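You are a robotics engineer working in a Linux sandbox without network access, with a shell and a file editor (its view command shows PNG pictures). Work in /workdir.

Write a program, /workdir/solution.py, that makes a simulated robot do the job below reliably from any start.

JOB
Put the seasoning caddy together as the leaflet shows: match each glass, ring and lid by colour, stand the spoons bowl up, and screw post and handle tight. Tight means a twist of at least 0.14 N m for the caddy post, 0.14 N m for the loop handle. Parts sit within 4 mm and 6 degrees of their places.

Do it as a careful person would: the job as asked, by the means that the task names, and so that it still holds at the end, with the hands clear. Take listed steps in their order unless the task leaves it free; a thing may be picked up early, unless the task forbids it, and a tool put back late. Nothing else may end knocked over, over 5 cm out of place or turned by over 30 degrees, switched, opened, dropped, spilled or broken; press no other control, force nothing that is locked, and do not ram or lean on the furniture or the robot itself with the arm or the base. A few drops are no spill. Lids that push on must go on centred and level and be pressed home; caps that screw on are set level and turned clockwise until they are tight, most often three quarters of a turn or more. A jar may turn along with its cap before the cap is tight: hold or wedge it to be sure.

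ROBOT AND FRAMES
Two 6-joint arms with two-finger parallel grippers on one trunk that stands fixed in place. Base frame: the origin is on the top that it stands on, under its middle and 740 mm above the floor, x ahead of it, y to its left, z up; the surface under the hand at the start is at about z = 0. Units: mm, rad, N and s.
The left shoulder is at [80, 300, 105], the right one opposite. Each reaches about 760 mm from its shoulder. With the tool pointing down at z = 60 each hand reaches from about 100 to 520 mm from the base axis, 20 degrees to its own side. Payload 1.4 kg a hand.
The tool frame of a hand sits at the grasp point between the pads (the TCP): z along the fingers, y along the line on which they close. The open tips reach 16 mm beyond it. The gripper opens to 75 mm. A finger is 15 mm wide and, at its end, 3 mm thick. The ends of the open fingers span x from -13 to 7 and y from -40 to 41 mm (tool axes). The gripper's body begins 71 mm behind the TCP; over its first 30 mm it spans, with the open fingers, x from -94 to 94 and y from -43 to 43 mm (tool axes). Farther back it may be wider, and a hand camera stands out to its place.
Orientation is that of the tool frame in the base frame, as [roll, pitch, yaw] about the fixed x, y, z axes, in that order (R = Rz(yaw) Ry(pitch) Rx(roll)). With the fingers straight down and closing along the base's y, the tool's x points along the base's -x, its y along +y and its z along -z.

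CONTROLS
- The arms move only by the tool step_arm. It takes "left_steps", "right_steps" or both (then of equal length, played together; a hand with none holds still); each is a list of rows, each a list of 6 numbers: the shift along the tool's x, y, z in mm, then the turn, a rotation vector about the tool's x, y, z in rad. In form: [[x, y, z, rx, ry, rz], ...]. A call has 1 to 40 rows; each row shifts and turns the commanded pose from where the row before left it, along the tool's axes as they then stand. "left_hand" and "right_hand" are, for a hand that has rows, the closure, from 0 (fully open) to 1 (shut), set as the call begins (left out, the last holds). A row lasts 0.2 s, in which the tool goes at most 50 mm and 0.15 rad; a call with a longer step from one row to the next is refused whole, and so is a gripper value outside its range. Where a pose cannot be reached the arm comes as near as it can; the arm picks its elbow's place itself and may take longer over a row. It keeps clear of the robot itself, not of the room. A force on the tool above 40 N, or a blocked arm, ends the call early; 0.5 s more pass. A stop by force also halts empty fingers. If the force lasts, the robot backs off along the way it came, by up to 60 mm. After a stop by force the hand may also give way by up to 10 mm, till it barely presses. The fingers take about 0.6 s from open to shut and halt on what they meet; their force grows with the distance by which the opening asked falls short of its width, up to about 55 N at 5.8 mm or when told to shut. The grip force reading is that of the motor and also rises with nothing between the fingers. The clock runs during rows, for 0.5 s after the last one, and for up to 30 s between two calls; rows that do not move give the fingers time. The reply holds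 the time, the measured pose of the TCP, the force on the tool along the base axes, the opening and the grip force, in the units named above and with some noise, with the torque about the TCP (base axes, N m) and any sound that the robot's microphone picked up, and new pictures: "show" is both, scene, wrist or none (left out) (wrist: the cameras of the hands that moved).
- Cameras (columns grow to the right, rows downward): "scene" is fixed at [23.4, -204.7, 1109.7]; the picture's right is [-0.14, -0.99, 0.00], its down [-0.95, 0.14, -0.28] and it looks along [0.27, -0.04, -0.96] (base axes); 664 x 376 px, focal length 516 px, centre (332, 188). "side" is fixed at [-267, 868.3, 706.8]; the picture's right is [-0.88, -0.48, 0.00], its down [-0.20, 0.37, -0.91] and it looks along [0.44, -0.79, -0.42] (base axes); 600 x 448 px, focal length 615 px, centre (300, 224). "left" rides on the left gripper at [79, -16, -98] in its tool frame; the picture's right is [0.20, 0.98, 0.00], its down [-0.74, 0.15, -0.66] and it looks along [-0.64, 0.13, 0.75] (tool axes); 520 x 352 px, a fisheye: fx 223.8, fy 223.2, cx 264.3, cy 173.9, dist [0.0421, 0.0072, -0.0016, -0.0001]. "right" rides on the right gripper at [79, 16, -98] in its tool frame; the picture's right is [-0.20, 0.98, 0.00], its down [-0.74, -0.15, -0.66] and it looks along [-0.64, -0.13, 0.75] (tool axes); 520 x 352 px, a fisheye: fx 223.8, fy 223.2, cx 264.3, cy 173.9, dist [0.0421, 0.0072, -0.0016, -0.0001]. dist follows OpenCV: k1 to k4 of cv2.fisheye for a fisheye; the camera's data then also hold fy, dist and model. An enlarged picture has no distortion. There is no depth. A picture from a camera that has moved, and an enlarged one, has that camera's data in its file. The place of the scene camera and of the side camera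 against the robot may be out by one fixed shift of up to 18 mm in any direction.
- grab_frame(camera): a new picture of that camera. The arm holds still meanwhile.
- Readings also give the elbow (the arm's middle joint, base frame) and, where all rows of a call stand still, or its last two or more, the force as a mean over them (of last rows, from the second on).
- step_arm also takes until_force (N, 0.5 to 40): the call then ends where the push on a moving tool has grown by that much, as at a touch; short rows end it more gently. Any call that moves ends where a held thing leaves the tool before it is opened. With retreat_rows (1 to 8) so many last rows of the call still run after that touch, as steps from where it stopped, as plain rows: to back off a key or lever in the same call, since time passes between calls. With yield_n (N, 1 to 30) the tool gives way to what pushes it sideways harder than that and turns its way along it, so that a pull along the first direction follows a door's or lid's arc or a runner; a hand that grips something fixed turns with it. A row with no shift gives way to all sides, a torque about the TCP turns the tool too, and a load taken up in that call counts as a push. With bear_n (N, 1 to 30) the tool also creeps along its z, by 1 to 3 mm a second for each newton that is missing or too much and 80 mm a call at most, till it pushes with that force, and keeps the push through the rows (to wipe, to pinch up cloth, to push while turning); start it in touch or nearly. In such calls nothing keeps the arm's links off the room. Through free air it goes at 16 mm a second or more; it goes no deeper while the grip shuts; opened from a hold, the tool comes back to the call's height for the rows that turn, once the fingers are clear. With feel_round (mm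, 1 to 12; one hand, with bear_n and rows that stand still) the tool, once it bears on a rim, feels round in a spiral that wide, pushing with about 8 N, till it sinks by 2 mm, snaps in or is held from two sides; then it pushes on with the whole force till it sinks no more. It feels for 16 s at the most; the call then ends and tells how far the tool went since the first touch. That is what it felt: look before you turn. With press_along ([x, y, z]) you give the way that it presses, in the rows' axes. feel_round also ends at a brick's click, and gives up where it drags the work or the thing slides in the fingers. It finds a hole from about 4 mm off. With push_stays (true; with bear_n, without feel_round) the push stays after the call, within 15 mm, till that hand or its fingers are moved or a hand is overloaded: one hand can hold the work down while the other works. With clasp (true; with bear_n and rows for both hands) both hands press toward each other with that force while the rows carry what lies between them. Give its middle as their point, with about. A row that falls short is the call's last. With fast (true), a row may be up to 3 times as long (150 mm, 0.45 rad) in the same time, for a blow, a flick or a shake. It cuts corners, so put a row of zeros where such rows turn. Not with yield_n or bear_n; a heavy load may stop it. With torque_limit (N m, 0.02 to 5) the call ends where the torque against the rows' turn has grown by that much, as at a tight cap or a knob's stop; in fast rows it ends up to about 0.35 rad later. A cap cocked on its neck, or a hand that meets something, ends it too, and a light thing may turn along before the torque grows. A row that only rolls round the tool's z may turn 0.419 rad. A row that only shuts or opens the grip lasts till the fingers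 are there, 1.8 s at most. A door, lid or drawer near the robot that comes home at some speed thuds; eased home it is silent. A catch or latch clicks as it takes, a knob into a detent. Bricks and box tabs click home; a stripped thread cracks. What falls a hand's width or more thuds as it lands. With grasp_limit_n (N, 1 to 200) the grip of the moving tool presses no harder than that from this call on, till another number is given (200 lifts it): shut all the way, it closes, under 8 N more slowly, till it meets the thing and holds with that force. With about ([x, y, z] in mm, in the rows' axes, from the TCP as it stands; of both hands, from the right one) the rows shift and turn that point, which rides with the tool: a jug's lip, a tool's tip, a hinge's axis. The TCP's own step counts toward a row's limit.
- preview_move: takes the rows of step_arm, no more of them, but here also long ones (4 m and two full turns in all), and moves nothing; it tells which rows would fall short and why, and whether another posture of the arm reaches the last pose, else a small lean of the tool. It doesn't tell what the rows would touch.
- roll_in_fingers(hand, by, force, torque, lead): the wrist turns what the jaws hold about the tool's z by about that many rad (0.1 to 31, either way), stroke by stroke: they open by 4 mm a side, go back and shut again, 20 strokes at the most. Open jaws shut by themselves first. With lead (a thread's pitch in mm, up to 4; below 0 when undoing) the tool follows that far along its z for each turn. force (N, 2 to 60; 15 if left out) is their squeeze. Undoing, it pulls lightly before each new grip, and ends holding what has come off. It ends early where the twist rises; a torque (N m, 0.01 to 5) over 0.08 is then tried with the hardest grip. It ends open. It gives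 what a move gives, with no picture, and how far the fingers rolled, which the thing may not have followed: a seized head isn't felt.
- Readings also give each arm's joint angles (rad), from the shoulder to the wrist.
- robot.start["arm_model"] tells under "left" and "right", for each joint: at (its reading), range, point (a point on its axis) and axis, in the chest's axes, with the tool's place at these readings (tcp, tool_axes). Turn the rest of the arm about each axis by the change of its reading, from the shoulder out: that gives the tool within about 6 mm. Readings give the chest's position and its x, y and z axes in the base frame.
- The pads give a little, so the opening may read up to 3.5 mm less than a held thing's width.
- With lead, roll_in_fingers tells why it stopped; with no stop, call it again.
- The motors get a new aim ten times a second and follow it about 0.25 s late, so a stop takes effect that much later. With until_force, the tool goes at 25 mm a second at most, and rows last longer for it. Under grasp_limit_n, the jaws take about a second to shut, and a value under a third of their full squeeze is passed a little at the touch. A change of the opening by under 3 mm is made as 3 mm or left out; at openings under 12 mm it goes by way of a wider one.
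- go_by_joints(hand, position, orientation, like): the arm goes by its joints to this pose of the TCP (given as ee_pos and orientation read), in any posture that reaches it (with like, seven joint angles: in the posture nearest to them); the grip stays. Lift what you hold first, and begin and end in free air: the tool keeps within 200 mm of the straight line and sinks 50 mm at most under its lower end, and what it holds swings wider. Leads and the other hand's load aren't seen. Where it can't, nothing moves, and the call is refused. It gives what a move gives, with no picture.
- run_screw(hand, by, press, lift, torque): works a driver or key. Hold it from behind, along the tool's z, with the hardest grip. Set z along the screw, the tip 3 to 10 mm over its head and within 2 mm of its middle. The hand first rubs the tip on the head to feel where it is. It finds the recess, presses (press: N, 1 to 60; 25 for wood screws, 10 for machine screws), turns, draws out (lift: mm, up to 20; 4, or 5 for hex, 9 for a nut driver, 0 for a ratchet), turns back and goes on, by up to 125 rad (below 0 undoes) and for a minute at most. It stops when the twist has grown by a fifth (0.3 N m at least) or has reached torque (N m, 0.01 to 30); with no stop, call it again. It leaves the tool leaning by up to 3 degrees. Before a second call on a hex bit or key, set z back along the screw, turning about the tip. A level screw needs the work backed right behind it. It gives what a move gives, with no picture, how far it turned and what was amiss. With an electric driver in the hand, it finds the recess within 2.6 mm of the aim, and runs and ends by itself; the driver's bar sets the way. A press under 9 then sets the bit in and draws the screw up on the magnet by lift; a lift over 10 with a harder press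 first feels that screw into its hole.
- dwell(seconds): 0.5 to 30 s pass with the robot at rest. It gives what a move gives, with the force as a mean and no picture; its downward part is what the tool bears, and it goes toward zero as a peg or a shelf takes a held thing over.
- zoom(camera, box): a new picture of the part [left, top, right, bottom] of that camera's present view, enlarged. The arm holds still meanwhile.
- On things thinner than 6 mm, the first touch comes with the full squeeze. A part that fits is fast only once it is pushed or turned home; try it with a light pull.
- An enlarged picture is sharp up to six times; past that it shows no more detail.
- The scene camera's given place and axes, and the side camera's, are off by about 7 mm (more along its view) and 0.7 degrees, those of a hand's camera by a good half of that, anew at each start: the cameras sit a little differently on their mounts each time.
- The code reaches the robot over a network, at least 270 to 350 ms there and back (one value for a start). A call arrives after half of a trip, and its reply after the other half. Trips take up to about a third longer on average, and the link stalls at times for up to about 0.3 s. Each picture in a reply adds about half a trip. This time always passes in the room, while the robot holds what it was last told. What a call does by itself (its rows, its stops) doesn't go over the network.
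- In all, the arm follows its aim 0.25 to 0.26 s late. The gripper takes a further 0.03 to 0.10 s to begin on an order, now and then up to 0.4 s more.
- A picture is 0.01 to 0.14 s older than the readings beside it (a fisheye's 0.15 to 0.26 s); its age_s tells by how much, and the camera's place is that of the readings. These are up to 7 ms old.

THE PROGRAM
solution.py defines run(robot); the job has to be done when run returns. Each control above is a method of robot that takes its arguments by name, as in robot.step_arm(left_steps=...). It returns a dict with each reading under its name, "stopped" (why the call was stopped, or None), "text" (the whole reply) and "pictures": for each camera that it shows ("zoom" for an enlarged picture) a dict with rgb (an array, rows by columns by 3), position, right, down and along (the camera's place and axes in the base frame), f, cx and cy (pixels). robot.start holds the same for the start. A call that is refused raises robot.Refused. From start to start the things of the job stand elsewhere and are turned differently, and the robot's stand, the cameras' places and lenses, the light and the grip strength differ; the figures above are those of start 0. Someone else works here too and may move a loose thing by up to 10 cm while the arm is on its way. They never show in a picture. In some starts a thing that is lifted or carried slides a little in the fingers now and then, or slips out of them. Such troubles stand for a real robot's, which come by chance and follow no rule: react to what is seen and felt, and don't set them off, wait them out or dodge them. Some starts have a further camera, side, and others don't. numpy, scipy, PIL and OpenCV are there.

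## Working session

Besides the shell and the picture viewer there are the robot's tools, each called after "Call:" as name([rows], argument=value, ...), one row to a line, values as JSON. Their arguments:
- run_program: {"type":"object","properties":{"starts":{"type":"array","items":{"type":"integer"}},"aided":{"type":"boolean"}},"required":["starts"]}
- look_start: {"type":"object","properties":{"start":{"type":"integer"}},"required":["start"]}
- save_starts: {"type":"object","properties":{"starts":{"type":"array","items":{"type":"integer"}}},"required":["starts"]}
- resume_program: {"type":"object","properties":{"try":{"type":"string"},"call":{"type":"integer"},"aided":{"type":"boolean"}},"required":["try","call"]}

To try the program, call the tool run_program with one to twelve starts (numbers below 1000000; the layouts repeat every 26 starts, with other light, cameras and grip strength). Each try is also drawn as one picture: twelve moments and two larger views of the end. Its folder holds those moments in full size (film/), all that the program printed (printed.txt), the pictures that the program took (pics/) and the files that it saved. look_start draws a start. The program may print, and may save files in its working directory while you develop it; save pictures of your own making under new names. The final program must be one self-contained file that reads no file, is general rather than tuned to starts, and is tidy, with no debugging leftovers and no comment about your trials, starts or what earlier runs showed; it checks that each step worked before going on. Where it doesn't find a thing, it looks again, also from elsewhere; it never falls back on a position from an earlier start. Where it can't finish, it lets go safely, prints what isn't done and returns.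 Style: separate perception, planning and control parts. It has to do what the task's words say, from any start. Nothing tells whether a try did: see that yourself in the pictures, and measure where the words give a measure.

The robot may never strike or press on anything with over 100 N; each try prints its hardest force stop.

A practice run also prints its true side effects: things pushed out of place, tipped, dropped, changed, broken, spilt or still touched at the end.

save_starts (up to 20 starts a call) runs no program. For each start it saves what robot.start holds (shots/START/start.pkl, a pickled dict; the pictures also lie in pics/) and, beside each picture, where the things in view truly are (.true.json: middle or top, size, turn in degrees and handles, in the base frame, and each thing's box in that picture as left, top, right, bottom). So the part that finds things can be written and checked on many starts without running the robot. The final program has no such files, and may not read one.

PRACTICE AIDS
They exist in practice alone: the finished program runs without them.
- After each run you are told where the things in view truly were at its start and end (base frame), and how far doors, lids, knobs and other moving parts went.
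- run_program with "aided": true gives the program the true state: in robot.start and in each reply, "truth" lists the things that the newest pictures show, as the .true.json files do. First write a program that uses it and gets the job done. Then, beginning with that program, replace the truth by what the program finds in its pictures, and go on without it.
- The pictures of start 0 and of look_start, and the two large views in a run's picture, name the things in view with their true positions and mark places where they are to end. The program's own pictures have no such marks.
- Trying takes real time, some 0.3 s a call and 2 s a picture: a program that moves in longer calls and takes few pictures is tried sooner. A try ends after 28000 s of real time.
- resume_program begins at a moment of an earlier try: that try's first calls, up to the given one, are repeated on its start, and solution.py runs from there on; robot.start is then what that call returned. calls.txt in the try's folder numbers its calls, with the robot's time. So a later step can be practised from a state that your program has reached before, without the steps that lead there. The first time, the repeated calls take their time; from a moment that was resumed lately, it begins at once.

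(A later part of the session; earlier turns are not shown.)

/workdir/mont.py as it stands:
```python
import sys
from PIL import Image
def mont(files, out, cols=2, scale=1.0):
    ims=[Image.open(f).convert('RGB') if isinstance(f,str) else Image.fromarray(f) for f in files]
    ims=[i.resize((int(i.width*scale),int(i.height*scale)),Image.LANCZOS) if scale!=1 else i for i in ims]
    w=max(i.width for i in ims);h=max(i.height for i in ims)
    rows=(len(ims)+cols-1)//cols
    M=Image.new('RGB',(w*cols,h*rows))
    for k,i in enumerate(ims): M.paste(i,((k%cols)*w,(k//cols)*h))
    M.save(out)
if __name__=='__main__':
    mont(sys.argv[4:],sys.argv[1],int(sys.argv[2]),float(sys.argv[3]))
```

```bash
cd /workdir && cat src/60_control.py src/70_job.py
```

```text
# ======================================================================================
# Control
# ======================================================================================

def pose_distance(first, second):
    """Distance between poses in mm, with a turn counted by its arc at the arm's length."""
    step = step_between(first, second)
    return math.hypot(norm(step[:3]), 300 * norm(step[3:]))


class Arm:
    """Drives one arm. Poses given to it are true ones; command is the pose that the motors aim
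    at, in terms of the readings."""

    FRICTION_BAND = np.array([0.22, 0.55, 0.5, 0.35, 0.3, 0.3]) * DEG
    STIFFNESS = np.array([100.0, 110.0, 110.0, 18.0, 14.0, 14.0])
    STILL = [0.0] * 6

    def __init__(self, robot, world, hand):
        self.robot, self.world, self.hand = robot, world, hand
        self.tool, self.reply = world.tools[hand], robot.start
        self.command, self.load, self.grip, self.bearing = self.tool.reading, None, None, 0.0

    @property
    def pose(self):
        return self.tool.pose

    @property
    def opening(self):
        return self.reply[f"{self.hand}_opening"]

    def _step(self, rows, command, **options):
        """Plays rows that end at this command; gives the reason if they were cut short."""
        try:
            self.reply = self.robot.step_arm(**{f"{self.hand}_steps": rows}, **options)
        except self.robot.Refused as refusal:
            raise Trouble(f"a move of the {self.hand} arm was refused: {refusal}") from refusal
        self.tool.reading = read_pose(self.reply, self.hand)
        self.world.openings[self.hand] = self.opening
        stopped = self.reply["stopped"] or ("out of reach" in self.reply["text"] and "out of reach")
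        self.command = self.tool.reading if stopped else command
        return stopped

    def _drive(self, commands, may_stop=False, **options):
        """Sends the rows that lead through these commands; tells whether a touch or twist that
        was asked for stopped them. Any other stop is trouble."""
        longest = np.array([48.0, 0.145]) * (3 if options.get("fast") else 1)
        kinematics, path = self.tool.kinematics, [self.command]
        for command in commands:
            start = path[-1]
            step = step_between(start, kinematics.tool(kinematics.limited(command, 0.5 * DEG)))
            count = max(1, math.ceil((norm(step.reshape(2, 3)) / longest).max()))
            path += [start @ twist(step * (k + 1) / count) for k in range(count)]
        for first in range(0, len(path) - 1, 40):
            pairs = list(zip(path[first:first + 40], path[first + 1:]))
            rows = [step_between(*pair).round(5).tolist() for pair in pairs]
            stopped = self._step(rows, pairs[-1][1], **options)
            if stopped and "on the row's line" in self.reply["text"]:
                passed = [blend(*pair, share) for pair in pairs for share in np.linspace(0, 1, 9)]
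                self.command = min(passed, key=lambda pose: pose_distance(pose, self.tool.reading))
            if stopped and not (may_stop and "asked" in stopped):
                raise Trouble(f"the {self.hand} arm was stopped: {stopped}")
            if stopped:
                return True
        return False

    def _closure(self, opening):
        return {} if opening is None else {f"{self.hand}_hand": float(np.clip(1 - opening / 75, 0, 1))}

    def _command_for(self, pose):
        """The command under which the springy arm rests at a pose, carrying its load and bearing
        down as it is to."""
        kinematics, weight = self.tool.kinematics, self.tool.payload - self.bearing / 9.81
        joints = kinematics.joints(self.tool.reading_for(pose))
        load = kinematics.weight_torques(joints, weight) - kinematics.weight_torques(joints, 0)
        return kinematics.tool(joints - load / self.STIFFNESS)

    def _timed(self, poses, speed, steady=False):
        """Commands, one for each row, along a path; unless steady, it starts and ends gently."""
        path = [self.command] + [self._command_for(pose) for pose in poses]
        lengths = [pose_distance(*pair) + 1e-6 for pair in zip(path, path[1:])]
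        along = np.r_[0, np.cumsum(lengths)]
        count = math.ceil(along[-1] / (0.2 * speed) + 0.5)
        clock = np.arange(1, count + 1) / count
        progress = clock if steady else clock - 0.4 * np.sin(2 * math.pi * clock) / (2 * math.pi)
        places = np.interp(progress * along[-1], along, np.arange(len(path)))
        index = np.minimum(places.astype(int), len(lengths) - 1)
        return [blend(path[k], path[k + 1], place - k) for k, place in zip(index, places)]

    def _tremor(self, command, rows):
        """Commands that shake the joints less and less, which takes out their friction."""
        kinematics = self.tool.kinematics
        swings = 2.4 * (1 - np.arange(rows + 1) / rows) * (-1)**np.arange(rows + 1)
        return list(kinematics.tool(kinematics.joints(command) + np.outer(swings, self.FRICTION_BAND)))

    def follow(self, poses, speed=150.0, opening=None, steady=False, **options):
        """Moves along true poses at about this speed (mm/s)."""
        return self._drive(self._timed(poses, speed, steady), **self._closure(opening), **options)

    def settle(self, poses, tolerance, speed=60.0, tries=2, rows=8, **options):
        """Moves along the poses and comes to rest exactly at the last one. Where the arm rests
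        tells what it is really aiming at."""
        tip = GRIP_POINT if self.load is None else self.load.local[:3, 3]
        for attempt in range(tries):
            approach = [] if attempt else self._timed(poses, speed)
            self._drive(approach + self._tremor(self._command_for(poses[-1]), rows), **options)
            error = apply(self.pose, tip) - apply(poses[-1], tip)
            self.command = blend(self.command, self._command_for(self.pose), 0.8 if norm(error) > 2 else 0.6)
            if norm(error[:2]) < tolerance and abs(error[2]) < 2.5:
                break

    def lower(self, pose):
        """Goes down to a pose, ready to stop at a touch, and makes up for the arm's trailing."""
        self.follow([shift(z=-1.5) @ pose], 25.0, until_force=12)
        trailing = self.pose[2, 3] - pose[2, 3]
        if trailing > 2.5:
            self._drive([shift(z=-min(trailing, 6)) @ self.command])

    def press(self, pose, force):
        """Goes down toward a pose and beyond it until it meets this force."""
        return self.follow([pose, shift(z=-10 - 3 * force) @ pose], 25.0, until_force=force, may_stop=True)

    def wiggle(self, pose, radius):
        """Pushes toward a pose while circling round it, to find a hole or to free a jam."""
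        share = np.linspace(0, 1, 19)
        angle, out = 6 * math.pi * share, radius * np.minimum(1, 2.5 * np.minimum(share + 0.1, 1 - share))
        self._drive([self._command_for(place @ pose)
                     for place in shift(out * np.cos(angle), out * np.sin(angle))])

    def bear_down(self, pose, force):
        """Leans on what the fingers hold at this pose with about this force, until relax."""
        self.bearing = force
        self.follow([pose], 80.0)

    def relax(self):
        """Stops pushing on whatever the tool is touching."""
        self.bearing = 0.0
        if pose_distance(self.command, self.tool.reading) > 4:
            self._drive([blend(self.command, self.tool.reading, share) for share in (0.5, 0.9)])

    def open(self, opening):
        self._step([self.STILL], self.command, **self._closure(opening))

    def close(self, force):
        """Shuts the fingers with this force and gives the width between them."""
        self._step([self.STILL], self.command, grasp_limit_n=force, **self._closure(0))
        return self.opening


# ======================================================================================
# The job
# ======================================================================================

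HARDEST_GRIP, STEADYING_FORCE, TIGHT_TWIST, MOST_TURNS, ATTEMPTS = 60.0, 15.0, 0.22, 7, 7


@dataclass
class Step:
    """One part to fit: where it goes, how hard it is gripped, and how, standing or lying."""
    part: Thing
    seat: Seat
    squeeze: float
    standing: tuple
    lying: tuple = None
    tried: list = field(default_factory=list)
    done: bool = False

    @property
    def grips(self):
        return self.lying if self.lying and is_lying(self.part.pose) else self.standing


def leaflet_steps(world):
    """The steps in the leaflet's order. Of like parts, those go first that have to go farthest
    from the arm beside them, so that the hand need not reach over the others."""
    foot, frame = world.foot, world.frame

    def nearness(part, place):
        base = KINEMATICS["right" if part.pose[1, 3] < 0 else "left"].base[:2]
        return -norm(foot.pose[:2, 3] + frame.pose[:2, :2] @ place - base)

    def in_turn(parts):
        return sorted(RINGS, key=lambda colour: nearness(parts[colour], RINGS[colour]))

    caddy = (frame, foot)
    steps = [Step(frame, Seat(foot, (0, 0, FOOT_TOP), STUD_TOP - FOOT_TOP, spread(0.2, 0, 0, 2 * DEG), (foot,),
                              attitude=turn("z", yaw_of(frame.pose))), 45, (Grip(43.5, 27),)),
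             Step(world.post, Seat(foot, (0, 0, FOOT_TOP + HUB_TOP), 12, spread(0.2, 0.6, 0.3 * DEG, 0), caddy,
                                   threaded=True), 45, (Grip(32, 22),))]
    steps += [Step(world.glasses[colour], Seat(frame, (*RINGS[colour], 0), RING_TOP, spread(0.6, 0), caddy, 1.2),
                   35, (Grip(58, 54),)) for colour in in_turn(world.glasses)]
    steps += [Step(world.lids[colour], Seat(world.glasses[colour], (0, 0, GLASS_TOP - PLUG_DEPTH), PLUG_DEPTH,
                                            spread(0.3, 0.6, 0.6 * DEG, 0), (*caddy, world.glasses[colour]), push=10),
                   30, (Grip(22, 19),)) for colour in in_turn(world.lids)]
    steps += [Step(world.handle, Seat(world.post, (0, 0, POST_SHOULDER), 12, spread(0.2, 0.6, 0.6 * DEG, 3 * DEG),
                                      (*caddy, world.post), threaded=True),
                   45, (Grip(43, 58, math.pi / 2), Grip(43, 9, 0.0, 1.0)), (Grip(47, 58, math.pi / 2),))]
    tubes = sorted(TUBES, key=lambda tube: nearness(world.rack, tube))
    spoons = sorted(world.spoons, key=lambda spoon: -norm(spoon.pose[:2, 3]))
    steps += [Step(spoon, Seat(frame, (*tube, TUBE_FLOOR), TUBE_TOP - TUBE_FLOOR,
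                               spread(0.4, 0.4, 1.2 * DEG, 8 * DEG), caddy, drop=18),
                   25, (Grip(62, 8.7, 0.0),), (Grip(52, 8.7, math.pi / 2),))
              for spoon, tube in zip(spoons, tubes)]
    return steps


class Job:
    def __init__(self, robot):
        self.world = World(robot)
        self.planner = Planner(self.world)
        self.arms = {hand: Arm(robot, self.world, hand) for hand in HANDS}
        self.parked, self.steps = set(), []

    # ---- getting about and finding things ---------------------------------------------

    def clear_view(self):
        """Lifts both hands from where they start and swings them out of the scene camera's view."""
        for hand, arm in self.arms.items():
            raised = self.planner.within_limits(hand, shift(z=30) @ arm.pose)
            high = shift(*raised[:2, 3], 230) @ attitude(heading_of(raised), 25 * DEG)
            arm.follow([raised, *self.planner.route(hand, self.planner.within_limits(hand, high),
                                                    self.planner.parking(hand))])
            self.world.calibrate_camera(hand)
            self.parked.add(hand)

    def park(self, arm):
        if arm.hand not in self.parked:
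            arm.settle(self.planner.route(arm.hand, arm.pose, self.planner.parking(arm.hand)), 10.0, 180, rows=4)
            self.parked.add(arm.hand)

    def travel(self, arm, pose, opening=None):
        for other in self.arms.values():
            if other is not arm:
                self.park(other)
        self.parked.discard(arm.hand)
        arm.follow(self.planner.route(arm.hand, arm.pose, pose, arm.load),
                   180 if arm.load is None else 100, opening)

    def look_around(self, wanted):
        """Goes on searching, with the hands' cameras too, while any of these things is missing."""
        for arm in self.arms.values():
            for viewpoint in self.planner.viewpoints(arm.hand):
                if all(thing.sure for thing in wanted):
                    return
                self.travel(arm, viewpoint, 75.0)
                self.world.seek(arm.hand, self.world.wide_view(arm.hand))
                self.world.seek("scene", self.world.scene_view())

    @staticmethod
    def doubt(thing):
        thing.sure = False
        raise Trouble(f"the {thing.name} is not seen where it should be")

    # ---- taking a part ----------------------------------------------------------------

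    def gripping(self, part, pick, lift=0.0):
        """Tool pose for taking a part as it is now estimated, raised by a lift."""
        headings = pick.grip.headings(part.pose)
        heading = pick.heading + (0 if headings is None else wrap(headings[0] - pick.heading, math.pi))
        pose = shift(z=lift) @ grip_pose(pick.grip.place(part.pose), heading, pick.tilt)
        return self.planner.within_limits(pick.hand, pose)

    def sight(self, arm, part):
        """Looks at a part and at what it stands on."""
        if not self.world.look(arm.hand, *part.chain()[::-1])[-1]:
            self.doubt(part)

    def overlook(self, part, pick):
        """Looks at a part from a little way off."""
        arm, opening = self.arms[pick.hand], pick.grip.pick_opening
        over = self.gripping(part, pick, pick.grip.overhang(part, part.pose))
        self.travel(arm, self.planner.lookout(arm.hand, over, opening, 80), opening)
        self.sight(arm, part)

    def approach(self, part, pick):
        """Brings the open fingers down round a part, looking twice on the way."""
        self.overlook(part, pick)
        arm, top = self.arms[pick.hand], pick.grip.overhang(part, part.pose)
        arm.settle(self.planner.route(arm.hand, arm.pose, self.gripping(part, pick, top + 12)), 2.0, 100)
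        self.sight(arm, part)
        if norm(arm.pose[:2, 3] - self.gripping(part, pick)[:2, 3]) > 4:
            arm.follow([self.gripping(part, pick, top + 8)], 40)
        if pick.grip.place(part.pose)[2] > LOWEST_GRIP + 3:
            arm.lower(self.gripping(part, pick))
        else:
            arm.press(self.gripping(part, pick), 4)
            arm.relax()
        print("grip error", step_between(self.gripping(part, pick), arm.pose))

    def shut(self, arm, part, grip, squeeze):
        width = arm.close(squeeze)
        print("width", width, arm.reply[f"{arm.hand}_finger_force"])
        if not -4.5 < width - grip.width < 3:
            part.sure = False
            raise Trouble(f"the fingers shut to {width:.0f} mm on the {part.name}")

    def take(self, step, pick):
        part, arm = step.part, self.arms[pick.hand]
        print("pick", part.name, pick.hand, pick.grip, round(pick.heading / DEG), round(pick.tilt / DEG), round(pick.cost, 1))
        step.tried.append(pick)
        self.approach(part, pick)
        self.shut(arm, part, pick.grip, step.squeeze)
        lift = max(45.0, step.seat.depth + 10 if part.parent is step.seat.base else 0.0)
        self.world.gripped(arm.hand, part, aligns=pick.grip.direction is not None)
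        arm.load, arm.grip = part, pick.grip
        arm.follow(self.planner.within_limits(arm.hand, shift(z=np.linspace(0, lift, 5)[1:]) @ arm.pose), 50)
        self.world.look(arm.hand, part)
        return arm

    # ---- setting a part down ----------------------------------------------------------

    @staticmethod
    def holding(arm, seat, spin, height):
        """Tool pose that holds the load this far over its seat."""
        return seat.pose(spin, height) @ inverse(arm.load.local)

    def inspect(self, arm, seat, part):
        """Measures how far a part is from its seat. A held part may be hidden."""
        *landmarks, seen = self.world.look(arm.hand, *seat.landmarks, part)
        if landmarks and not any(landmarks):
            self.doubt(seat.base.chain()[-1])
        if not seen and not part.held:
            self.doubt(part)
        offset = part.pose[:3, 3] - seat.position
        print("offset", offset, "slant %.1f" % (slant_of(part.pose) / DEG), "force", arm.reply[f"{arm.hand}_contact_force"])
        return offset

    def line_up(self, arm, seat, spin):
        self.travel(arm, self.planner.hover(arm.hand, arm.load, seat, spin))
        self.inspect(arm, seat, arm.load)
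        for _ in range(4):
            if self.planner.reach(arm.hand, self.holding(arm, seat, spin, seat.depth + 5)) < 0:
                raise Trouble(f"the {arm.load.name} cannot be held upright over its place")
            arm.settle([self.holding(arm, seat, spin, seat.depth + 5)], seat.tolerance)
            offset = self.inspect(arm, seat, arm.load)
            if norm(offset[:2]) < 1.3 * seat.tolerance and slant_of(
                    inverse(seat.pose(spin)) @ arm.load.pose) < 2.5 * DEG:
                return

    def insert(self, arm, seat, spin):
        """Brings the load down into its seat, feeling round for the way in where it stops short."""
        home = seat.drop + THREAD_START * seat.threaded
        for more, radius in ((0, 0), (2, 2.0), (5, 4.0)):
            if radius:
                arm.wiggle(self.holding(arm, seat, spin, height - 9), radius)
            if seat.drop:
                arm.follow([self.holding(arm, seat, spin, home - 3)], 25, until_force=5 + more, may_stop=True)
            else:
                arm.press(self.holding(arm, seat, spin, home), seat.push + more)
            height = self.inspect(arm, seat, arm.load)[2]
            print("pressed to %.1f" % height)
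            if height < home + (6 if seat.drop else 2.5) or seat.base is None:
                return
        raise Trouble(f"the {arm.load.name} stops {height - home:.0f} mm short of its place")

    def withdraw(self, arm, part, grip):
        """Lifts the open fingers clear of a part."""
        lifts = np.linspace(5, grip.overhang(part, part.pose) + 25, 5)
        arm.follow(self.planner.within_limits(arm.hand, shift(z=lifts) @ arm.pose), 60)

    def release(self, arm, seat):
        part = arm.load
        arm.relax()
        arm.open(arm.grip.release_opening)
        arm.load = None
        self.world.let_go(arm.hand, part, seat)
        self.withdraw(arm, part, arm.grip)
        self.inspect(arm, seat, part)

    def set_down(self, arm, seats):
        """Puts the load on the first of these seats to which the hand can bring it."""
        for seat in itertools.islice(seats, 16):
            spin = self.planner.spin(arm.hand, arm.load, arm.grip, seat)
            if spin is not None:
                self.line_up(arm, seat, spin)
                self.insert(arm, seat, spin)
                return self.release(arm, seat)
        raise Trouble(f"there is no place for the {arm.load.name}")

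    def bring(self, step):
        """Brings a part to its seat or, if no hand can, to a better place on the table."""
        part, seat = step.part, step.seat
        arm = next((arm for arm in self.arms.values() if arm.load is part), None)
        if arm is None:
            pick = self.planner.pick(part, part.pose, step.grips, seat, step.tried)
            if pick is None:
                pick, seat = self.planner.detour(part, step.grips, seat, step.tried)
            if not part.sure:
                step.tried.append(pick)
                return self.overlook(part, pick)
            arm = self.take(step, pick)
        self.set_down(arm, itertools.chain([seat], self.planner.table_seats(part)))

    # ---- screwing ---------------------------------------------------------------------

    @staticmethod
    def regrip(step, swing):
        """The grip and heading that leave the most room for turning."""
        def heading(grip):
            suited = grip.headings(step.part.pose)
            return swing.first + (0 if suited is None else 0.1 - (swing.first + 0.1 - suited[0]) % math.pi)

        grip = max(step.standing, key=heading)
        return grip, heading(grip)

    @staticmethod
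    def round_about(part, grip, start, end):
        """Tool poses about a part's axis from one (heading, tilt) to another."""
        headings, tilts = np.linspace(start, end, 2 + int(norm(np.subtract(end, start)) / (5 * DEG))).T
        return grip_pose(grip.place(part.pose), headings, tilts)

    def stroke(self, step, swing, stance, speed):
        """Goes back round a part with open fingers, grips it and turns it clockwise. Gives the
        angle turned, the stance at the end, and whether the twist stopped it."""
        part, arm, (grip, heading) = step.part, self.arms[swing.entry.hand], self.regrip(step, swing)
        arm.settle(self.round_about(part, grip, stance, (heading, swing.tilt)), 3.0, 400,
                   tries=1, rows=4, fast=True)
        self.shut(arm, part, grip, HARDEST_GRIP)
        before = heading_of(arm.pose)
        path = self.round_about(part, grip, (heading, swing.tilt), (swing.last, swing.tilt))
        weight = 9.81 * sum(thing.mass for thing in self.world.things if self.world.foot in thing.chain())
        arm.bear_down(path[0], max(3.0, STEADYING_FORCE - weight))
        print("bearing", arm.reply[f"{arm.hand}_contact_force"], arm.reply[f"{arm.hand}_wrist_torque"])
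        stopped = arm.follow(path, speed, torque_limit=TIGHT_TWIST, may_stop=True, steady=True)
        turned = 1 - wrap(heading_of(arm.pose) - before + 1)
        print("stroke turned %.0f" % (turned / DEG), stopped, "torque", arm.reply[f"{arm.hand}_wrist_torque"], "force", arm.reply[f"{arm.hand}_contact_force"])
        arm.relax()
        arm.open(swing.entry.grip.pick_opening)
        self.world.screwed(part, turned)
        return turned, (heading - turned, swing.tilt), stopped

    def screw(self, step):
        """Turns a seated part until the twist has twice stopped the hand, with the part right down."""
        part, swing = step.part, self.planner.swing(step.part, step.standing, set(HANDS) - self.parked)
        print("swing", swing.entry.hand, np.array([swing.tilt, swing.first, swing.last, swing.entry.heading, swing.entry.tilt]) / DEG)
        arm, grip = self.arms[swing.entry.hand], swing.entry.grip
        entry, stance = (swing.entry.heading, swing.entry.tilt), (swing.entry.heading, swing.tilt)
        self.approach(part, swing.entry)
        arm.follow(self.round_about(part, grip, entry, stance))
        snug, tight, total = False, False, 0.0
        while not tight and total < MOST_TURNS * 2 * math.pi:
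            turned, stance, stopped = self.stroke(step, swing, stance, 100 if snug else 210)
            down = self.inspect(arm, step.seat, part)[2] < 1.5
            snug, tight = stopped and down, stopped and down and snug and turned < 30 * DEG
            total += max(turned, 1.0)
        back = (swing.entry.heading, swing.tilt)
        arm.follow([*self.round_about(part, grip, stance, back), *self.round_about(part, grip, back, entry)], 200)
        self.withdraw(arm, part, grip)
        if not tight:
            raise Trouble(f"the {part.name} does not get tight")

    # ---- the whole job ----------------------------------------------------------------

    def back_off(self, arm, seat):
        """Takes the hand up from whatever it was doing; it keeps a load that it still has."""
        if arm.load is not None and arm.opening < 2.5:
            self.world.lose(arm.hand, arm.load, seat)
            arm.load = None
        arm.relax()
        if arm.load is None:
            arm.open(min(75.0, arm.opening + 16))
        rise = self.planner.rise(arm.hand, arm.pose, arm.load)
        arm.follow(rise, 60)

    def recover(self, step):
        """After trouble: gets the hands clear and finds out anew where things are."""
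        for arm in [arm for arm in self.arms.values() if arm.hand not in self.parked]:
            self.back_off(arm, step.seat)
            if arm.load is None:
                self.park(arm)
            elif self.world.missing():
                self.travel(arm, self.planner.aside(arm.hand, arm.pose, arm.load))
            else:
                return
        self.world.survey()
        if len(step.tried) > 2 and not step.part.held:
            self.look_around([step.part])

    def perform(self, step):
        """Fits one part, starting over after each trouble."""
        troubled = False
        for _ in range(ATTEMPTS):
            try:
                if troubled:
                    self.recover(step)
                troubled = False
                if not step.seat.holds(step.part):
                    self.bring(step)
                if step.seat.holds(step.part):
                    if step.seat.threaded:
                        checkpoint("screw")
                        self.screw(step)
                    step.done = True
                    return
            except Trouble as trouble:
                print(f"Trouble: {trouble}.")
                troubled = True
        raise Trouble(f"the {step.part.name} could not be fitted")

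    def begin(self):
        self.clear_view()
        self.world.survey()
        needed = [thing for thing in self.world.things if thing is not self.world.leaflet]
        self.look_around(needed)
        for thing in needed:
            if not thing.found:
                raise Trouble(f"the {thing.name} is not found")
        self.steps = leaflet_steps(self.world)

    def review(self):
        """Looks the caddy over. A part on which nothing rests and which is not seen in its place
        counts as not done."""
        world = self.world
        unseen = [step for step in self.steps if all(thing.parent is not step.part for thing in world.things)]
        for hand in sorted(HANDS, key=self.parked.__contains__):
            for pose in self.planner.overviews(hand):
                if unseen:
                    self.travel(self.arms[hand], pose, 75.0)
                    seen = world.look(hand, world.foot, world.frame, *(step.part for step in unseen))[2:]
                    unseen = [step for step, there in zip(unseen, seen)
                              if not (there and step.seat.holds(step.part))]
        for step in unseen:
            step.done = step.part.sure = False

    def assemble(self):
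        self.begin()
        for step in self.steps:
            self.perform(step)
        self.review()
        for step in self.steps:
            if not step.done:
                self.perform(step)

    def stand_down(self, arm):
        """Puts down whatever a hand still holds and takes the hand away."""
        for _ in range(3):
            try:
                if arm.hand not in self.parked:
                    self.back_off(arm, None)
                    if arm.load is not None:
                        self.set_down(arm, self.planner.table_seats(arm.load))
                    self.park(arm)
            except Trouble as trouble:
                print(f"Trouble: {trouble}.")


def run(robot):
    job = Job(robot)
    try:
        job.assemble()
    except Trouble as trouble:
        print(f"Giving up: {trouble}.")
    for arm in job.arms.values():
        job.stand_down(arm)
    undone = [step.part.name for step in job.steps if not step.done] if job.steps else ["everything"]
    print(f"Not done: {', '.join(undone)}." if undone else "The caddy is assembled.")
```

```bash
cd /workdir && ls runs | tail -8 && cat dev.py tmp/ck.py lg.sh && awk '/checkpoint .* white glass/,/checkpoint .* green glass/' runs/021_start1/log.txt | cut -c1-200 | head -70
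```

```text
019_start4
019_start8
020_start0
020_start1
021_start1
021_start12
021_start2
021_start6
import pickle,glob,time,sys,json
from mont import mont
def loadsrc(g,upto='99'):
    for f in sorted(glob.glob('/workdir/src/*.py')):
        if f.split('/')[-1][:2]<=upto: exec(compile(open(f).read(),f,'exec'),g)
def load(run,name='log.pkl'): return pickle.load(open(f'/workdir/runs/{run}/{name}','rb'))
loadsrc(globals())
np.set_printoptions(precision=2, suppress=True, linewidth=170)
def truth(r,name): return [t for t in r['truth'] if name in t['name']]
def overlay(view,items,scene=(),scale=1,flip=False):
    im=cv2.resize(view.rgb,None,fx=scale,fy=scale,interpolation=cv2.INTER_CUBIC)
    for shape,pose in items:
        e=visible_edges(view.lens,shape,pose,[s for s in scene if s[0] is not shape])
        if not len(e.points): continue
        o,w=match_edges(view,e,1.3)
        for p,ww,oo in zip(e.pixels,w,o): cv2.circle(im,tuple((p*scale*16-8).astype(int)),12,(255,0,255) if ww>.06 and abs(oo)<1.2 else (0,0,0),-1,cv2.LINE_AA,4)
    return im[::-1,::-1].copy() if flip else im
def mkview(p): return View(p['rgb'],Lens.of(p),table_tone(p['rgb']))
from scipy.spatial import cKDTree
def bundle(items,make,g,free,rounds=5,tol=2.5):
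    """items: dicts view,pose,prior(cov),exp(pose),scene,arg"""
    for rd in range(rounds):
        acc={};ng=len(free);H=np.eye(ng)*.05;B=np.zeros(ng);back=[];res=[];t=max(1.3,tol*.75**rd)
        for it in items:
            v=it['view'];sh=make(g,it.get('arg'));e=visible_edges(v.lens,sh,it['pose'],it['scene'],3)
            s,w=match_edges(v,e,t);J=np.c_[edge_motion(v.lens,e,it['pose']),np.ones(len(s))];G=[]
            def disp(sh2):
                e2=visible_edges(v.lens,sh2,it['pose'],it['scene'],1.)
                d,j=cKDTree(np.c_[e2.pixels,e2.normals*6]).query(np.c_[e.pixels,e.normals*6])
                return np.where(d<2.5,((e2.pixels[j]-e.pixels)*(e.normals+e2.normals[j])/2).sum(1),np.nan)
            d0=disp(sh)
            for k in free: G.append((disp(make({**g,k:g[k]+.15},it.get('arg')))-d0)/.15)
            G=np.array(G).T;ok=np.isfinite(G).all(1);G=np.nan_to_num(G)
            w=w*ok/(1+(s/(.7*t))**2)/.5**2/4
            P=np.zeros((7,7));P[:6,:6]=np.linalg.inv(it['prior']);P[6,6]=1/.2**2
            a=acc.setdefault(it.get('group',id(it)),[P,0,-P@np.r_[step_between(it['exp'],it['pose']),0]])
            a[0]=a[0]+J.T@(J*w[:,None]);a[1]=a[1]+J.T@(G*w[:,None]);a[2]=a[2]+J.T@(w*s);H+=G.T@(G*w[:,None]);B+=G.T@(w*s);res.append(s[w>.03])
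        for a in acc.values(): a[0]=np.linalg.inv(a[0]);H-=a[1].T@a[0]@a[1];B-=a[1].T@a[0]@a[2]
        back=[acc[it.get('group',id(it))] for it in items]
        d=np.linalg.solve(H,B);g={**g,**{k:g[k]+x for k,x in zip(free,d)}}
        for it,(Hj,JG,Js) in zip(items,back): it['pose']=it['pose']@twist((Hj@(Js-JG@d))[:6])
        print('med res %.2f'%np.median(np.abs(np.concatenate(res))),' '.join(f'{k}={g[k]:.2f}({x:.2f})' for k,x in zip(free,np.sqrt(np.diag(np.linalg.inv(H))))))
    return g
import os;os.environ['OMP_NUM_THREADS']=os.environ['OPENBLAS_NUM_THREADS']='1'
exec(open('dev.py').read())
_p=print
exec(open('devhooks.py').read());print=_p
def loadck(f):
    DEV.clear();DEV['robot']=None;g=open(f,'rb');n,DEV['start0']=pickle.load(g);DEV['job']=DevUnpickler(g).load();return DEV['job']
#!/bin/bash
# lg.sh [run dir pattern]: compact log
d=$(ls -d runs/*${1}* | tail -1); echo $d
grep -v "search scene .*: ok" $d/log.txt | sed -E 's/ +/ /g; s/\[ /[/g; s/ \]/]/g; s/measure //; s/ok q/q/'
== checkpoint 4 white glass at call 181, clock 416.3, real 638
pick white glass right Grip(height=58, width=54, direction=None, penalty=0.0) -3 10 6.6
   [183] measure right white glass: ok q 0.78 d [-2.2 -0.8  1.4] [ 0.   0.  -0.1] m3 slant 0.0 T[ 293 -324   38] y-79 t0 err[21.4  8.1  0. ]
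   [185] measure right white glass: NO q 0.04 0.07 d [15.6 20.8  4.6] [-0.1 -1.1  0.3] m26 slant 0.0 T[ 347 -289   38] y-80 t0 err[-32.6 -26.9   0. ]
Trouble: the white glass is not seen where it should be.
   [195] measure scene foot: ok q 0.98 d [-1.2 -0.1  2.8] [-2.3 -0.1 -0. ] m3 slant 0.3 T[ 257 -142   40] y-56 t0 err[18.9  7.  -0.1]
   [195] measure scene spoon rack: ok q 0.89 d [  1.7  -1.9 -11.5] [ 2.3 -0.6  0. ] m7 slant 0.0 
   [195] measure scene stand: ok q 0.95 d [-1.  -1.4  0.4] [-2.  -1.  -1.1] m3 slant 0.1 
   [195] measure scene leaflet: ok q 0.87 d [-1.8 -1.1  6.8] [ 0.2 -0.3  0. ] m2 slant 0.0 
   [195] measure scene red lid: ok q 1.00 d [-0.2 -0.1  0.8] [-0.2  0.1  0. ] m0 slant 0.0 T[ 412 -450   15] y-78 t0 err[26.5 10.7 -0.5]
   [195] measure scene white lid: ok q 1.00 d [-0.2  0.   1. ] [-0.   0.1  0. ] m0 slant 0.0 T[ 286 -423   15] y-79 t0 err[24.8  7.  -0.5]
   [195] measure scene green lid: ok q 1.00 d [ 0.  -0.1  0.2] [ 0.1 -0.  -0. ] m0 slant 0.0 T[  82 -435   15] y-122 t0 err[25.   2.7 -0.5]
   [195] measure scene yellow lid: ok q 1.00 d [-0.1 -0.1 -0.2] [-2.1 -1.   0. ] m2 slant 0.0 T[141 183  15] y-93 t0 err[10.1  4.5 -0.5]
   [195] measure scene green glass: ok q 0.80 d [-0.  -0.1  0.7] [-0.  0.  0.] m0 slant 0.0 T[ 185 -329   38] y-129 t0 err[22.6  6.1  0. ]
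   [195] search scene white glass: ok q 0.69 0.75 c [0.61 0.61] d [-12.7  21.5   7.5] [-0.4  0.  -0. ] m26 slant 0.0 T[ 347 -289   38] y-80 t0 err[21.   9.2  0. ]
pick white glass right Grip(height=58, width=54, direction=None, penalty=0.0) 44 10 7.1
   [197] measure right white glass: ok q 0.80 d [-1.3 -0.5  0.7] [ 0.1  0.  -0. ] m1 slant 0.0 T[ 347 -289   38] y-80 t0 err[20.3  8.9  0. ]
   [199] measure right white glass: ok q 0.71 d [-0.1 -0.1 -0.2] [ 0.2  0.1 -0. ] m1 slant 0.0 T[ 347 -289   38] y-80 t0 err[20.5  8.7  0. ]
grip error [-1.25 -0.18 -1.55  0.01 -0.    0.  ]
width 55.6 35.7
   [203] measure right white glass: ok q 0.68 d [ 0.3  2.2 -1.2] [0.7 0.5 0.1] m7 slant 1.1 T[ 345 -289   78] y-80 t1 err[21.   8.2 -0.8]
   [205] measure right ring frame: ok q 0.90 d [-0.  -0.6 -1.2] [-0.1  0.1  0.2] m2 slant 0.3 T[ 257 -143   42] y-85 t0 err[18.8  7.5 -0.1]
   [205] measure right foot: NO q 0.00 d [-0.  0.  0.] [ 0.  0. -0.] m0 slant 0.3 T[ 257 -142   40] y-56 t0 err[19.   7.2 -0.1]
   [205] measure right white glass: ok q 0.79 d [ 0.1  0.  -0.1] [0. 0. 0.] m0 slant 0.8 T[ 307 -188  110] y-160 t1 err[19.5 11.  -0.5]
offset [ 13.7  -12.55  55.84] slant 0.8 force [-0.8, -0.6, -2.1]
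   [207] measure right ring frame: ok q 0.83 d [ 0.5  0.2 -0.4] [0.  0.  0.1] m1 slant 0.3 T[ 257 -143   42] y-85 t0 err[18.9  7.6 -0.1]
   [207] measure right foot: ok q 0.83 d [-0.1  0.1  0.4] [-0.  0.  0.] m0 slant 0.3 T[ 257 -142   40] y-56 t0 err[19.   7.2 -0.1]
   [207] measure right white glass: ok q 0.74 d [-0.   0.2  0.2] [-0.1  0.   0. ] m0 slant 0.3 T[ 294 -176   94] y-160 t0 err[19.1 10.3 -0.2]
offset [ 0.78 -1.36 40.1 ] slant 0.3 force [-0.8, -0.1, -1.8]
   [209] measure right ring frame: ok q 0.82 d [-0.2  0.7 -0.7] [-0.   0.1  0.1] m2 slant 0.3 T[ 257 -143   42] y-85 t0 err[18.8  7.5 -0.1]
   [209] measure right foot: ok q 0.85 d [-0.1  0.2  0.4] [ 0.1 -0.   0. ] m1 slant 0.3 T[ 257 -142   40] y-56 t0 err[18.9  7.1 -0.1]
   [209] measure right white glass: ok q 0.77 d [ 0.1  0.  -0.1] [-0.  0.  0.] m0 slant 0.2 T[ 294 -176   94] y-160 t0 err[19.  10.7 -0.1]
offset [ 0.73 -0.91 40.25] slant 0.2 force [0.7, 0.6, -1.9]
   [210] TEXT stopped in row 11 (right hand): the force on the tool changed by as much as was asked; the commanded pose now lies on the row's line, as far along as the tool got
   [211] measure right ring frame: ok q 0.83 d [ 0.8  0.  -0.4] [-0.1  0.1 -0. ] m2 slant 0.3 T[ 257 -143   42] y-85 t0 err[18.8  7.5 -0.1]
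   [211] measure right foot: NO q 0.00 d [-0.  0.  0.] [ 0. -0.  0.] m0 slant 0.3 T[ 257 -142   40] y-56 t0 err[18.9  7.1 -0.1]
   [211] measure right white glass: ok q 0.72 d [-1.1  0.6  0.4] [-0.6  0.3 -0. ] m2 slant 0.2 T[ 294 -175   54] y-160 t0 err[18.7  9.7  0.2]
offset [ 0.57 -0.81  0.54] slant 0.2 force [-0.7, -1.0, 0.8]
pressed to 0.5
   [214] measure right ring frame: ok q 0.81 d [-0.3 -0.4 -0.2] [-0.   0.1 -0. ] m0 slant 0.3 T[ 257 -143   42] y-85 t0 err[18.8  7.5 -0.1]
   [214] measure right foot: ok q 0.89 d [-0.2  0.1  0.6] [0. 0. 0.] m1 slant 0.3 T[ 257 -142   40] y-56 t0 err[18.9  7.1 -0.1]
   [214] measure right white glass: ok q 0.82 d [-0.  -0.3  1.7] [-0.  -0.1  0. ] m7 slant 0.3 T[ 294 -175   54] y-160 t0 err[18.8  9.7 -0.4]
offset [ 0.35 -0.77 -0.  ] slant 0.3 force [0.3, 0.2, -1.1]
== checkpoint 5 green glass at call 214, clock 480.4, real 719
```

```bash
cd /workdir && awk '/checkpoint 5 green glass/,/checkpoint 6/' runs/021_start1/log.txt | grep -v "measure scene" | cut -c1-170 | head -12; echo ......; awk '/checkpoint 14 /,/checkpoint review/' runs/021_start1/log.txt | grep -v "measure scene" | cut -c1-170 | head -40
```

```text
== checkpoint 5 green glass at call 214, clock 480.4, real 719
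pick green glass right Grip(height=58, width=54, direction=None, penalty=0.0) -49 0 10.0
   [216] measure right green glass: ok q 0.75 d [1.1 1.  1. ] [ 0.2  0.3 -0. ] m4 slant 0.0 T[ 185 -329   38] y-129 t0 err[23.4  6.5  0. ]
   [218] measure right green glass: ok q 0.77 d [-0.8 -0.1  0.7] [ 0.   0.3 -0. ] m2 slant 0.1 T[ 185 -329   38] y-129 t0 err[23.   6.2  0. ]
grip error [-0.47  0.32 -0.01 -0.01 -0.01 -0.  ]
width 55.5 34.8
   [222] measure right green glass: ok q 0.67 d [-0.9  0.7  0.2] [-0.2  0.1  0. ] m1 slant 0.6 T[ 184 -329   78] y-129 t0 err[22.7  6.8  0.1]
Trouble: no clear way for the right arm.
   [227] measure right ring frame: ok q 0.78 d [ 1.5 -0.   0.5] [ 0.2 -0.1  0.2] m2 slant 0.3 T[ 257 -143   42] y-85 t0 err[18.7  7.4 -0.2]
   [227] measure right foot: ok q 0.98 d [-0.   0.3  0.5] [ 0.2  0.  -0. ] m2 slant 0.3 T[ 257 -142   40] y-56 t0 err[18.8  7.1 -0.2]
   [227] measure right green glass: ok q 0.77 d [ 0.2 -0.1  0.4] [-0.   0.1 -0. ] m0 slant 0.7 T[ 205 -103  112] y61 t1 err[18.6  3.7  0.7]
offset [-15.49   6.85  58.62] slant 0.7 force [0.7, 0.5, -1.7]
......
== checkpoint 14 spoon 1 at call 578, clock 1274.1, real 1949
pick spoon 1 right Grip(height=62, width=8.7, direction=0.0, penalty=0.0) 272 30 9.4
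   [580] measure right spoon rack: ok q 0.96 d [-0.1 -1.3 -4.1] [ 0.1  1.  -0.9] m14 slant 0.0 
   [580] measure right spoon 1: ok q 0.79 d [-1.   0.3 -0. ] [-0.3 -0.1 -0.9] m0 slant 0.3 T[ 284 -539   63] y-89 t0 err[27.8  5.3 -0.7]
   [582] measure right spoon rack: ok q 0.96 d [ 1.1 -0.9 -1.2] [-0.2  0.2  0.2] m4 slant 0.1 
   [582] measure right spoon 1: ok q 0.90 d [ 0.2 -0.1  0.4] [-0.5 -0.3  0.2] m1 slant 0.7 T[ 284 -539   63] y-89 t0 err[27.5  5.  -0.6]
grip error [-0.51 -0.21 -0.24 -0.01 -0.    0.01]
width 7.3 45.8
   [587] measure right spoon 1: ok q 0.90 d [-0.2 -0.4  0.7] [-0.1  0.9  2. ] m3 slant 0.4 T[ 284 -539  102] y-89 t1 err[27.9  3.8  0.4]
   [590] measure right ring frame: ok q 0.80 d [ 1.9 -0.1  0.9] [ 0.4 -0.2 -0.1] m3 slant 0.2 T[ 257 -144   42] y-86 t0 err[18.3  6.3  0.1]
   [590] measure right foot: ok q 0.98 d [ 0.3 -0.   0.7] [ 0.2  0.6 -0. ] m8 slant 0.2 T[ 257 -143   40] y-56 t0 err[18.8  6.5  0.1]
   [590] measure right spoon 1: ok q 0.88 d [-0.1 -0.1  0.3] [-0.1  0.3  0.1] m0 slant 0.6 T[ 189 -149  173] y38 t1 err[20.8  3.9 -1.4]
offset [-2.14 -1.84 94.95] slant 0.6 force [0.2, 1.0, 0.4]
   [593] measure right ring frame: ok q 0.81 d [-0.1  0.5 -0.8] [0.3 0.1 0.1] m2 slant 0.2 T[ 257 -144   42] y-86 t0 err[18.4  6.4  0.1]
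   [593] measure right foot: ok q 0.98 d [0.1 0.3 0.7] [ 0.2  0.7 -0.1] m13 slant 0.2 T[ 257 -143   40] y-56 t0 err[19.   6.6  0.1]
   [593] measure right spoon 1: ok q 0.88 d [-0.1  0.1  0.1] [-0.1  0.1  0.1] m0 slant 0.1 T[ 190 -149  119] y38 t1 err[20.7  4.8 -2.2]
offset [-1.19 -0.5  40.18] slant 0.1 force [0.0, 0.1, -0.1]
   [595] measure right ring frame: ok q 0.81 d [-0.6  0.2 -0.7] [0.2 0.  0.1] m2 slant 0.2 T[ 257 -144   42] y-86 t0 err[18.5  6.5  0.1]
   [595] measure right foot: ok q 0.96 d [-0.2  0.   0.7] [ 0.1  0.6 -0. ] m8 slant 0.2 T[ 257 -143   40] y-56 t0 err[19.1  6.7  0.1]
   [595] measure right spoon 1: ok q 0.89 d [-0.2  0.1  0.1] [-0.2  0.1  0.3] m1 slant 0.3 T[ 190 -149  119] y38 t0 err[20.9  5.  -1.8]
offset [-0.64 -0.23 40.51] slant 0.3 force [-0.3, 1.2, 0.0]
   [597] measure right ring frame: ok q 0.75 d [-0.1  0.2 -0.6] [0.2 0.1 0.1] m2 slant 0.2 T[ 257 -144   42] y-86 t0 err[18.6  6.6  0.1]
   [597] measure right foot: ok q 0.95 d [0.  0.  0.7] [ 0.   0.8 -0. ] m15 slant 0.2 T[ 257 -143   40] y-56 t0 err[19.2  6.8  0.1]
   [597] measure right spoon 1: ok q 0.81 d [ 0.   0.1 -0.7] [ 0.   0.2 -0.1] m1 slant 0.8 T[ 192 -148   96] y38 t1 err[20.8  5.1 -2.1]
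offset [ 1.71  0.83 17.24] slant 0.8 force [0.0, 0.0, 0.8]
pressed to 17.2
   [600] measure right ring frame: ok q 0.70 0.71 d [ 0.7 -0.5 -0.3] [ 0.1 -0.1  0.2] m0 slant 0.3 T[ 257 -144   42] y-86 t0 err[18.6  6.6  0.1]
   [600] measure right foot: ok q 0.98 d [ 0.1 -0.4  0.7] [0.1 0.7 0. ] m10 slant 0.3 T[ 257 -143   40] y-56 t0 err[19.2  6.8  0.1]
   [600] measure right spoon 1: ok q 0.78 d [ 0.2 -0.6  0. ] [ -0.7  -0.2 -10.3] m2 slant 1.0 T[ 194 -149   78] y37 t0 err[18.8  4.3 -1.3]
offset [ 0.26 -0.49  0.02] slant 1.0 force [0.1, -0.4, -0.3]
== checkpoint review at call 600, clock 1332.2, real 2035
```

```bash
cd /workdir && awk '/at call 278/,/at call 390/' runs/021_start6/log.txt | grep -v -E "measure scene|foot|ring frame" | cut -c1-170 | head -75
```

```text
== checkpoint 8 green lid at call 278, clock 627.5, real 883
pick green lid left Grip(height=22, width=19, direction=None, penalty=0.0) -108 50 8.8
   [280] measure left green lid: ok q 0.85 d [-0.6  0.5 -0.6] [ 0.3 -0.   0. ] m1 slant 0.0 T[ 197 -301   15] y-66 t0 err[-12.8  -3.2  -0.5]
   [283] measure left green lid: NO q 0.48 0.41 d [ 1.5 -0.2  1.2] [-0.1 -0.   0. ] m3 slant 0.0 T[ 197 -301   15] y-66 t0 err[-12.8  -3.2  -0.5]
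Trouble: the green lid is not seen where it should be.
   [298] search scene green lid: ok q 1.00 c [0.94] d [ 1.3  0.9 -0.9] [ 0.  -0.1  0. ] m0 slant 0.0 T[ 197 -301   15] y-66 t0 err[-12.5  -3.2  -0.5]
pick green lid right Grip(height=22, width=19, direction=None, penalty=0.0) -2 -15 10.5
   [300] measure right green lid: ok q 1.00 d [-3.2 -0.7 -0.4] [-0.1  0.4 -0. ] m2 slant 0.0 T[ 197 -301   15] y-66 t0 err[-13.5  -3.7  -0.5]
   [302] measure right green lid: ok q 0.93 d [-1.1  0.2 -0.7] [-0.1  0.4 -0. ] m3 slant 0.0 T[ 197 -301   15] y-66 t0 err[-12.9  -3.5  -0.5]
grip error [-0.73  0.5  -0.29 -0.   -0.01 -0.  ]
width 17.8 27.0
   [306] measure right green lid: ok q 0.99 d [-0.5 -0.4  0.1] [-0.4  0.5  0.1] m1 slant 1.1 T[ 194 -301   56] y-66 t1 err[-11.6  -3.5   0.7]
   [309] measure right green glass: ok q 0.78 d [ 1.3 -0.9  1.2] [ 0.7  0.4 -0.1] m16 slant 0.2 T[308  24  54] y-73 t0 err[-7.6 -1.8  0.1]
   [309] measure right green lid: ok q 0.93 d [-0. -0. -0.] [ 0.  0. -0.] m0 slant 0.6 T[291  38 130] y104 t1 err[-7.6 -1.4 -1.4]
offset [-17.21  14.27  29.01] slant 0.6 force [0.0, 0.5, 1.7]
   [311] measure right green glass: ok q 0.42 0.00 d [-0.3 -0.6  0. ] [ 0.1 -0.   0. ] m1 slant 0.2 T[308  24  54] y-73 t0 err[-7.5 -2.1  0.1]
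   [311] measure right green lid: ok q 0.91 d [-0.   0.   0.3] [ 0.3  1.3 -0. ] m2 slant 0.6 T[310  25 111] y104 t0 err[-7.6 -1.7 -0.2]
offset [ 1.93  1.3  11.14] slant 0.6 force [0.7, 0.4, 0.5]
   [313] measure right green glass: ok q 0.66 d [ 0.  -0.9 -0.1] [-0.2  0.1  0. ] m3 slant 0.2 T[308  24  54] y-73 t0 err[-7.5 -2.5  0.1]
   [313] measure right green lid: ok q 0.91 d [-0.   0.   0.2] [ 0.3  1.3 -0.1] m2 slant 0.4 T[310  25 112] y105 t1 err[-7.6 -1.2 -0.3]
offset [ 1.91  2.28 12.08] slant 0.4 force [-0.3, 0.5, -0.1]
   [316] measure right green glass: NO q 0.26 0.00 d [-0.6  0.6 -0.1] [-0.1 -0.1  0. ] m3 slant 0.2 T[308  24  54] y-73 t0 err[-7.5 -2.5  0.1]
   [316] measure right green lid: ok q 0.93 d [-0.  -0.   0.1] [ 0.1  0.7 -0. ] m1 slant 0.4 T[310  23 110] y104 t1 err[-7.9 -1.2 -0.3]
offset [ 1.47  0.24 10.12] slant 0.4 force [0.1, -0.2, -0.3]
   [319] measure right green glass: ok q 0.49 0.73 d [-4.1  4.  -0. ] [-0. -0.  0.] m4 slant 0.2 T[308  24  54] y-73 t0 err[-11.6   1.5   0.1]
   [319] measure right green lid: ok q 0.90 d [-0.  -0.   0.1] [ 0.2  0.8 -0. ] m1 slant 0.3 T[310  24 115] y105 t1 err[-7.5 -1.3 -0.4]
offset [ 6.01 -2.85 15.01] slant 0.3 force [-0.1, 0.2, -0.1]
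   [320] TEXT stopped in row 8 (right hand): the force on the tool changed by as much as was asked; the commanded pose now lies on the row's line, as far along as the too
   [321] measure right green glass: ok q 0.38 0.45 d [ 2.7  4.5 -0. ] [-0.  0. -0.] m3 slant 0.2 T[308  24  54] y-74 t0 err[-8.8  6.   0.1]
   [321] measure right green lid: ok q 0.93 d [ 0.  -0.1 -0.1] [-0.1 -0.2  0. ] m0 slant 3.2 T[310  31 109] y104 t3 err[-7.7 -1.8 -0.2]
offset [ 3.71 -0.27  9.21] slant 3.2 force [-0.7, -0.5, -0.7]
pressed to 9.2
   [323] TEXT stopped in row 7 (right hand): the force on the tool changed by as much as was asked; the commanded pose now lies on the row's line, as far along as the too
   [324] measure right green glass: NO q 0.10 0.16 d [ 0.2  5.1 -0.1] [0. 0. 0.] m3 slant 0.2 T[308  24  54] y-75 t0 err[-8.9  5.9  0.1]
   [324] measure right green lid: ok q 1.00 d [-1.3  0.1 -0. ] [ 0.1 -3.3 -0. ] m9 slant 4.1 T[315  39 107] y105 t4 err[-7.4 -1.4 -0.1]
offset [8.91 8.54 7.34] slant 4.1 force [-0.9, -0.1, -0.3]
pressed to 7.3
   [326] TEXT stopped in row 10 (right hand): the force on the tool changed by as much as was asked; the commanded pose now lies on the row's line, as far along as the to
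   [327] measure right green glass: ok q 0.11 0.44 d [-0.2 -6.6  0.1] [ 0.9 -0.1 -0. ] m19 slant 0.2 T[307  25  54] y-76 t0 err[-8.  -1.6  0.1]
   [327] measure right green lid: ok q 1.00 d [-2.7  0.2  0.1] [ 0.1 -5.9 -0.1] m24 slant 6.9 T[323  46 108] y107 t6 err[-7.8 -2.1 -0.8]
offset [16.99 22.05  7.71] slant 6.9 force [-0.3, 0.2, 0.8]
pressed to 7.7
Trouble: the green lid stops 8 mm short of its place.
   [331] measure right green glass: ok q 0.81 d [ 0.6 -0.   1.6] [ 0.5 -0.2 -0. ] m8 slant 0.2 T[307  25  54] y-76 t0 err[-7.7 -1.7  0.1]
   [331] measure right green lid: ok q 0.99 d [-0.1  0.   0.2] [ 0.  -0.9 -0. ] m1 slant 11.4 T[306  49 141] y107 t11 err[-7.1 -1.1 -0.4]
offset [ 1.91 26.02 41.28] slant 11.4 force [0.0, 0.4, 1.1]
   [334] measure right green glass: ok q 0.59 0.00 d [ 0.  -0.8  0.5] [-0. -0.  0.] m2 slant 0.2 T[307  25  54] y-76 t0 err[-7.7 -2.   0.1]
   [334] measure right green lid: ok q 0.96 d [0.  0.  0.1] [ 0.1 -0.3 -0. ] m0 slant 2.1 T[312  29 112] y106 t2 err[-7.2 -1.  -0.6]
offset [ 5.83  5.23 11.84] slant 2.1 force [-1.0, -0.7, -1.0]
   [337] measure right green glass: NO q 0.00 0.00 d [-0.  0. -0.] [0. 0. 0.] m0 slant 0.2 T[307  25  54] y-76 t0 err[-7.7 -2.   0.1]
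   [337] measure right green lid: ok q 0.90 d [0.1 0.  0.2] [-0. -0.  0.] m0 slant 0.2 T[309  26 112] y107 t0 err[-7.8 -1.1 -1.1]
offset [ 1.87  1.86 11.33] slant 0.2 force [-0.1, -0.5, -0.2]
   [339] measure right green glass: NO q 0.00 0.00 d [-0. -0. -0.] [ 0. -0.  0.] m0 slant 0.2 T[307  25  54] y-76 t0 err[-7.7 -2.   0.1]
   [339] measure right green lid: ok q 0.97 d [-0.   0.1  0.1] [-0.1 -0.1  0. ] m0 slant 0.2 T[309  25 113] y107 t0 err[-7.8 -1.2 -0.7]
offset [ 1.86  0.8  12.64] slant 0.2 force [0.5, -0.3, -0.5]
   [341] measure right green glass: NO q 0.00 0.00 d [ 0.  0. -0.] [-0. -0. -0.] m0 slant 0.2 T[307  25  54] y-76 t0 err[-7.7 -2.   0.1]
   [341] measure right green lid: ok q 0.93 d [0. 0. 0.] [-0.2 -0.2  0. ] m0 slant 0.1 T[308  26 112] y107 t0 err[-7.  -1.8 -1.1]
offset [ 1.56  1.2  11.24] slant 0.1 force [0.6, -0.6, 0.2]
   [342] TEXT stopped in row 7 (right hand): the force on the tool changed by as much as was asked; the commanded pose now lies on the row's line, as far along as the too
   [343] measure right green glass: ok q 0.59 0.58 d [-0.1 -0.8  0.4] [-0.1 -0.1  0. ] m2 slant 0.2 T[307  25  54] y-78 t0 err[-7.7 -2.3  0.1]
   [343] measure right green lid: ok q 0.95 d [-0.1  0.1  0.3] [-0.1 -0.3  0. ] m1 slant 3.2 T[314  30 107] y107 t3 err[-7.6 -1.8 -1.1]
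offset [7.81 5.74 6.27] slant 3.2 force [-0.5, -1.0, -0.2]
pressed to 6.3
   [345] TEXT stopped in row 7 (right hand): the force on the tool changed by as much as was asked; the commanded pose now lies on the row's line, as far along as the too
   [346] measure right green glass: ok q 0.65 d [ 0.  -0.6  0.7] [-0.1  0.   0. ] m2 slant 0.2 T[307  25  54] y-78 t0 err[-7.8 -2.4  0.1]
   [346] measure right green lid: ok q 0.97 d [-0.3  0.2  0.3] [-0.2 -0.8  0. ] m1 slant 6.7 T[319  31 108] y107 t6 err[-7.2 -2.1 -1.1]
offset [14.11  6.8   7.4 ] slant 6.7 force [0.3, -0.2, -0.2]
pressed to 7.4
   [348] TEXT stopped in row 9 (right hand): the force on the tool changed by as much as was asked; the commanded pose now lies on the row's line, as far along as the too
   [349] measure right green glass: ok q 0.48 0.51 d [ 0.6 -0.6  1. ] [-0.2  0.   0. ] m3 slant 0.2 T[307  25  54] y-78 t0 err[-7.8 -2.5  0.1]
   [349] measure right green lid: ok q 1.00 d [-1.9  0.3  0.2] [-0.1 -3.7 -0. ] m10 slant 8.1 T[326  34 108] y109 t7 err[-7.5 -1.6 -1.3]
offset [21.   10.83  7.22] slant 8.1 force [-0.4, 0.5, 0.9]
pressed to 7.2
Trouble: the green lid stops 7 mm short of its place.
   [353] measure right green glass: ok q 0.50 0.49 d [-0.5 -0.4  0.9] [-0.   0.2  0. ] m2 slant 0.2 T[307  25  54] y-78 t0 err[-7.8 -2.5  0.1]
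```

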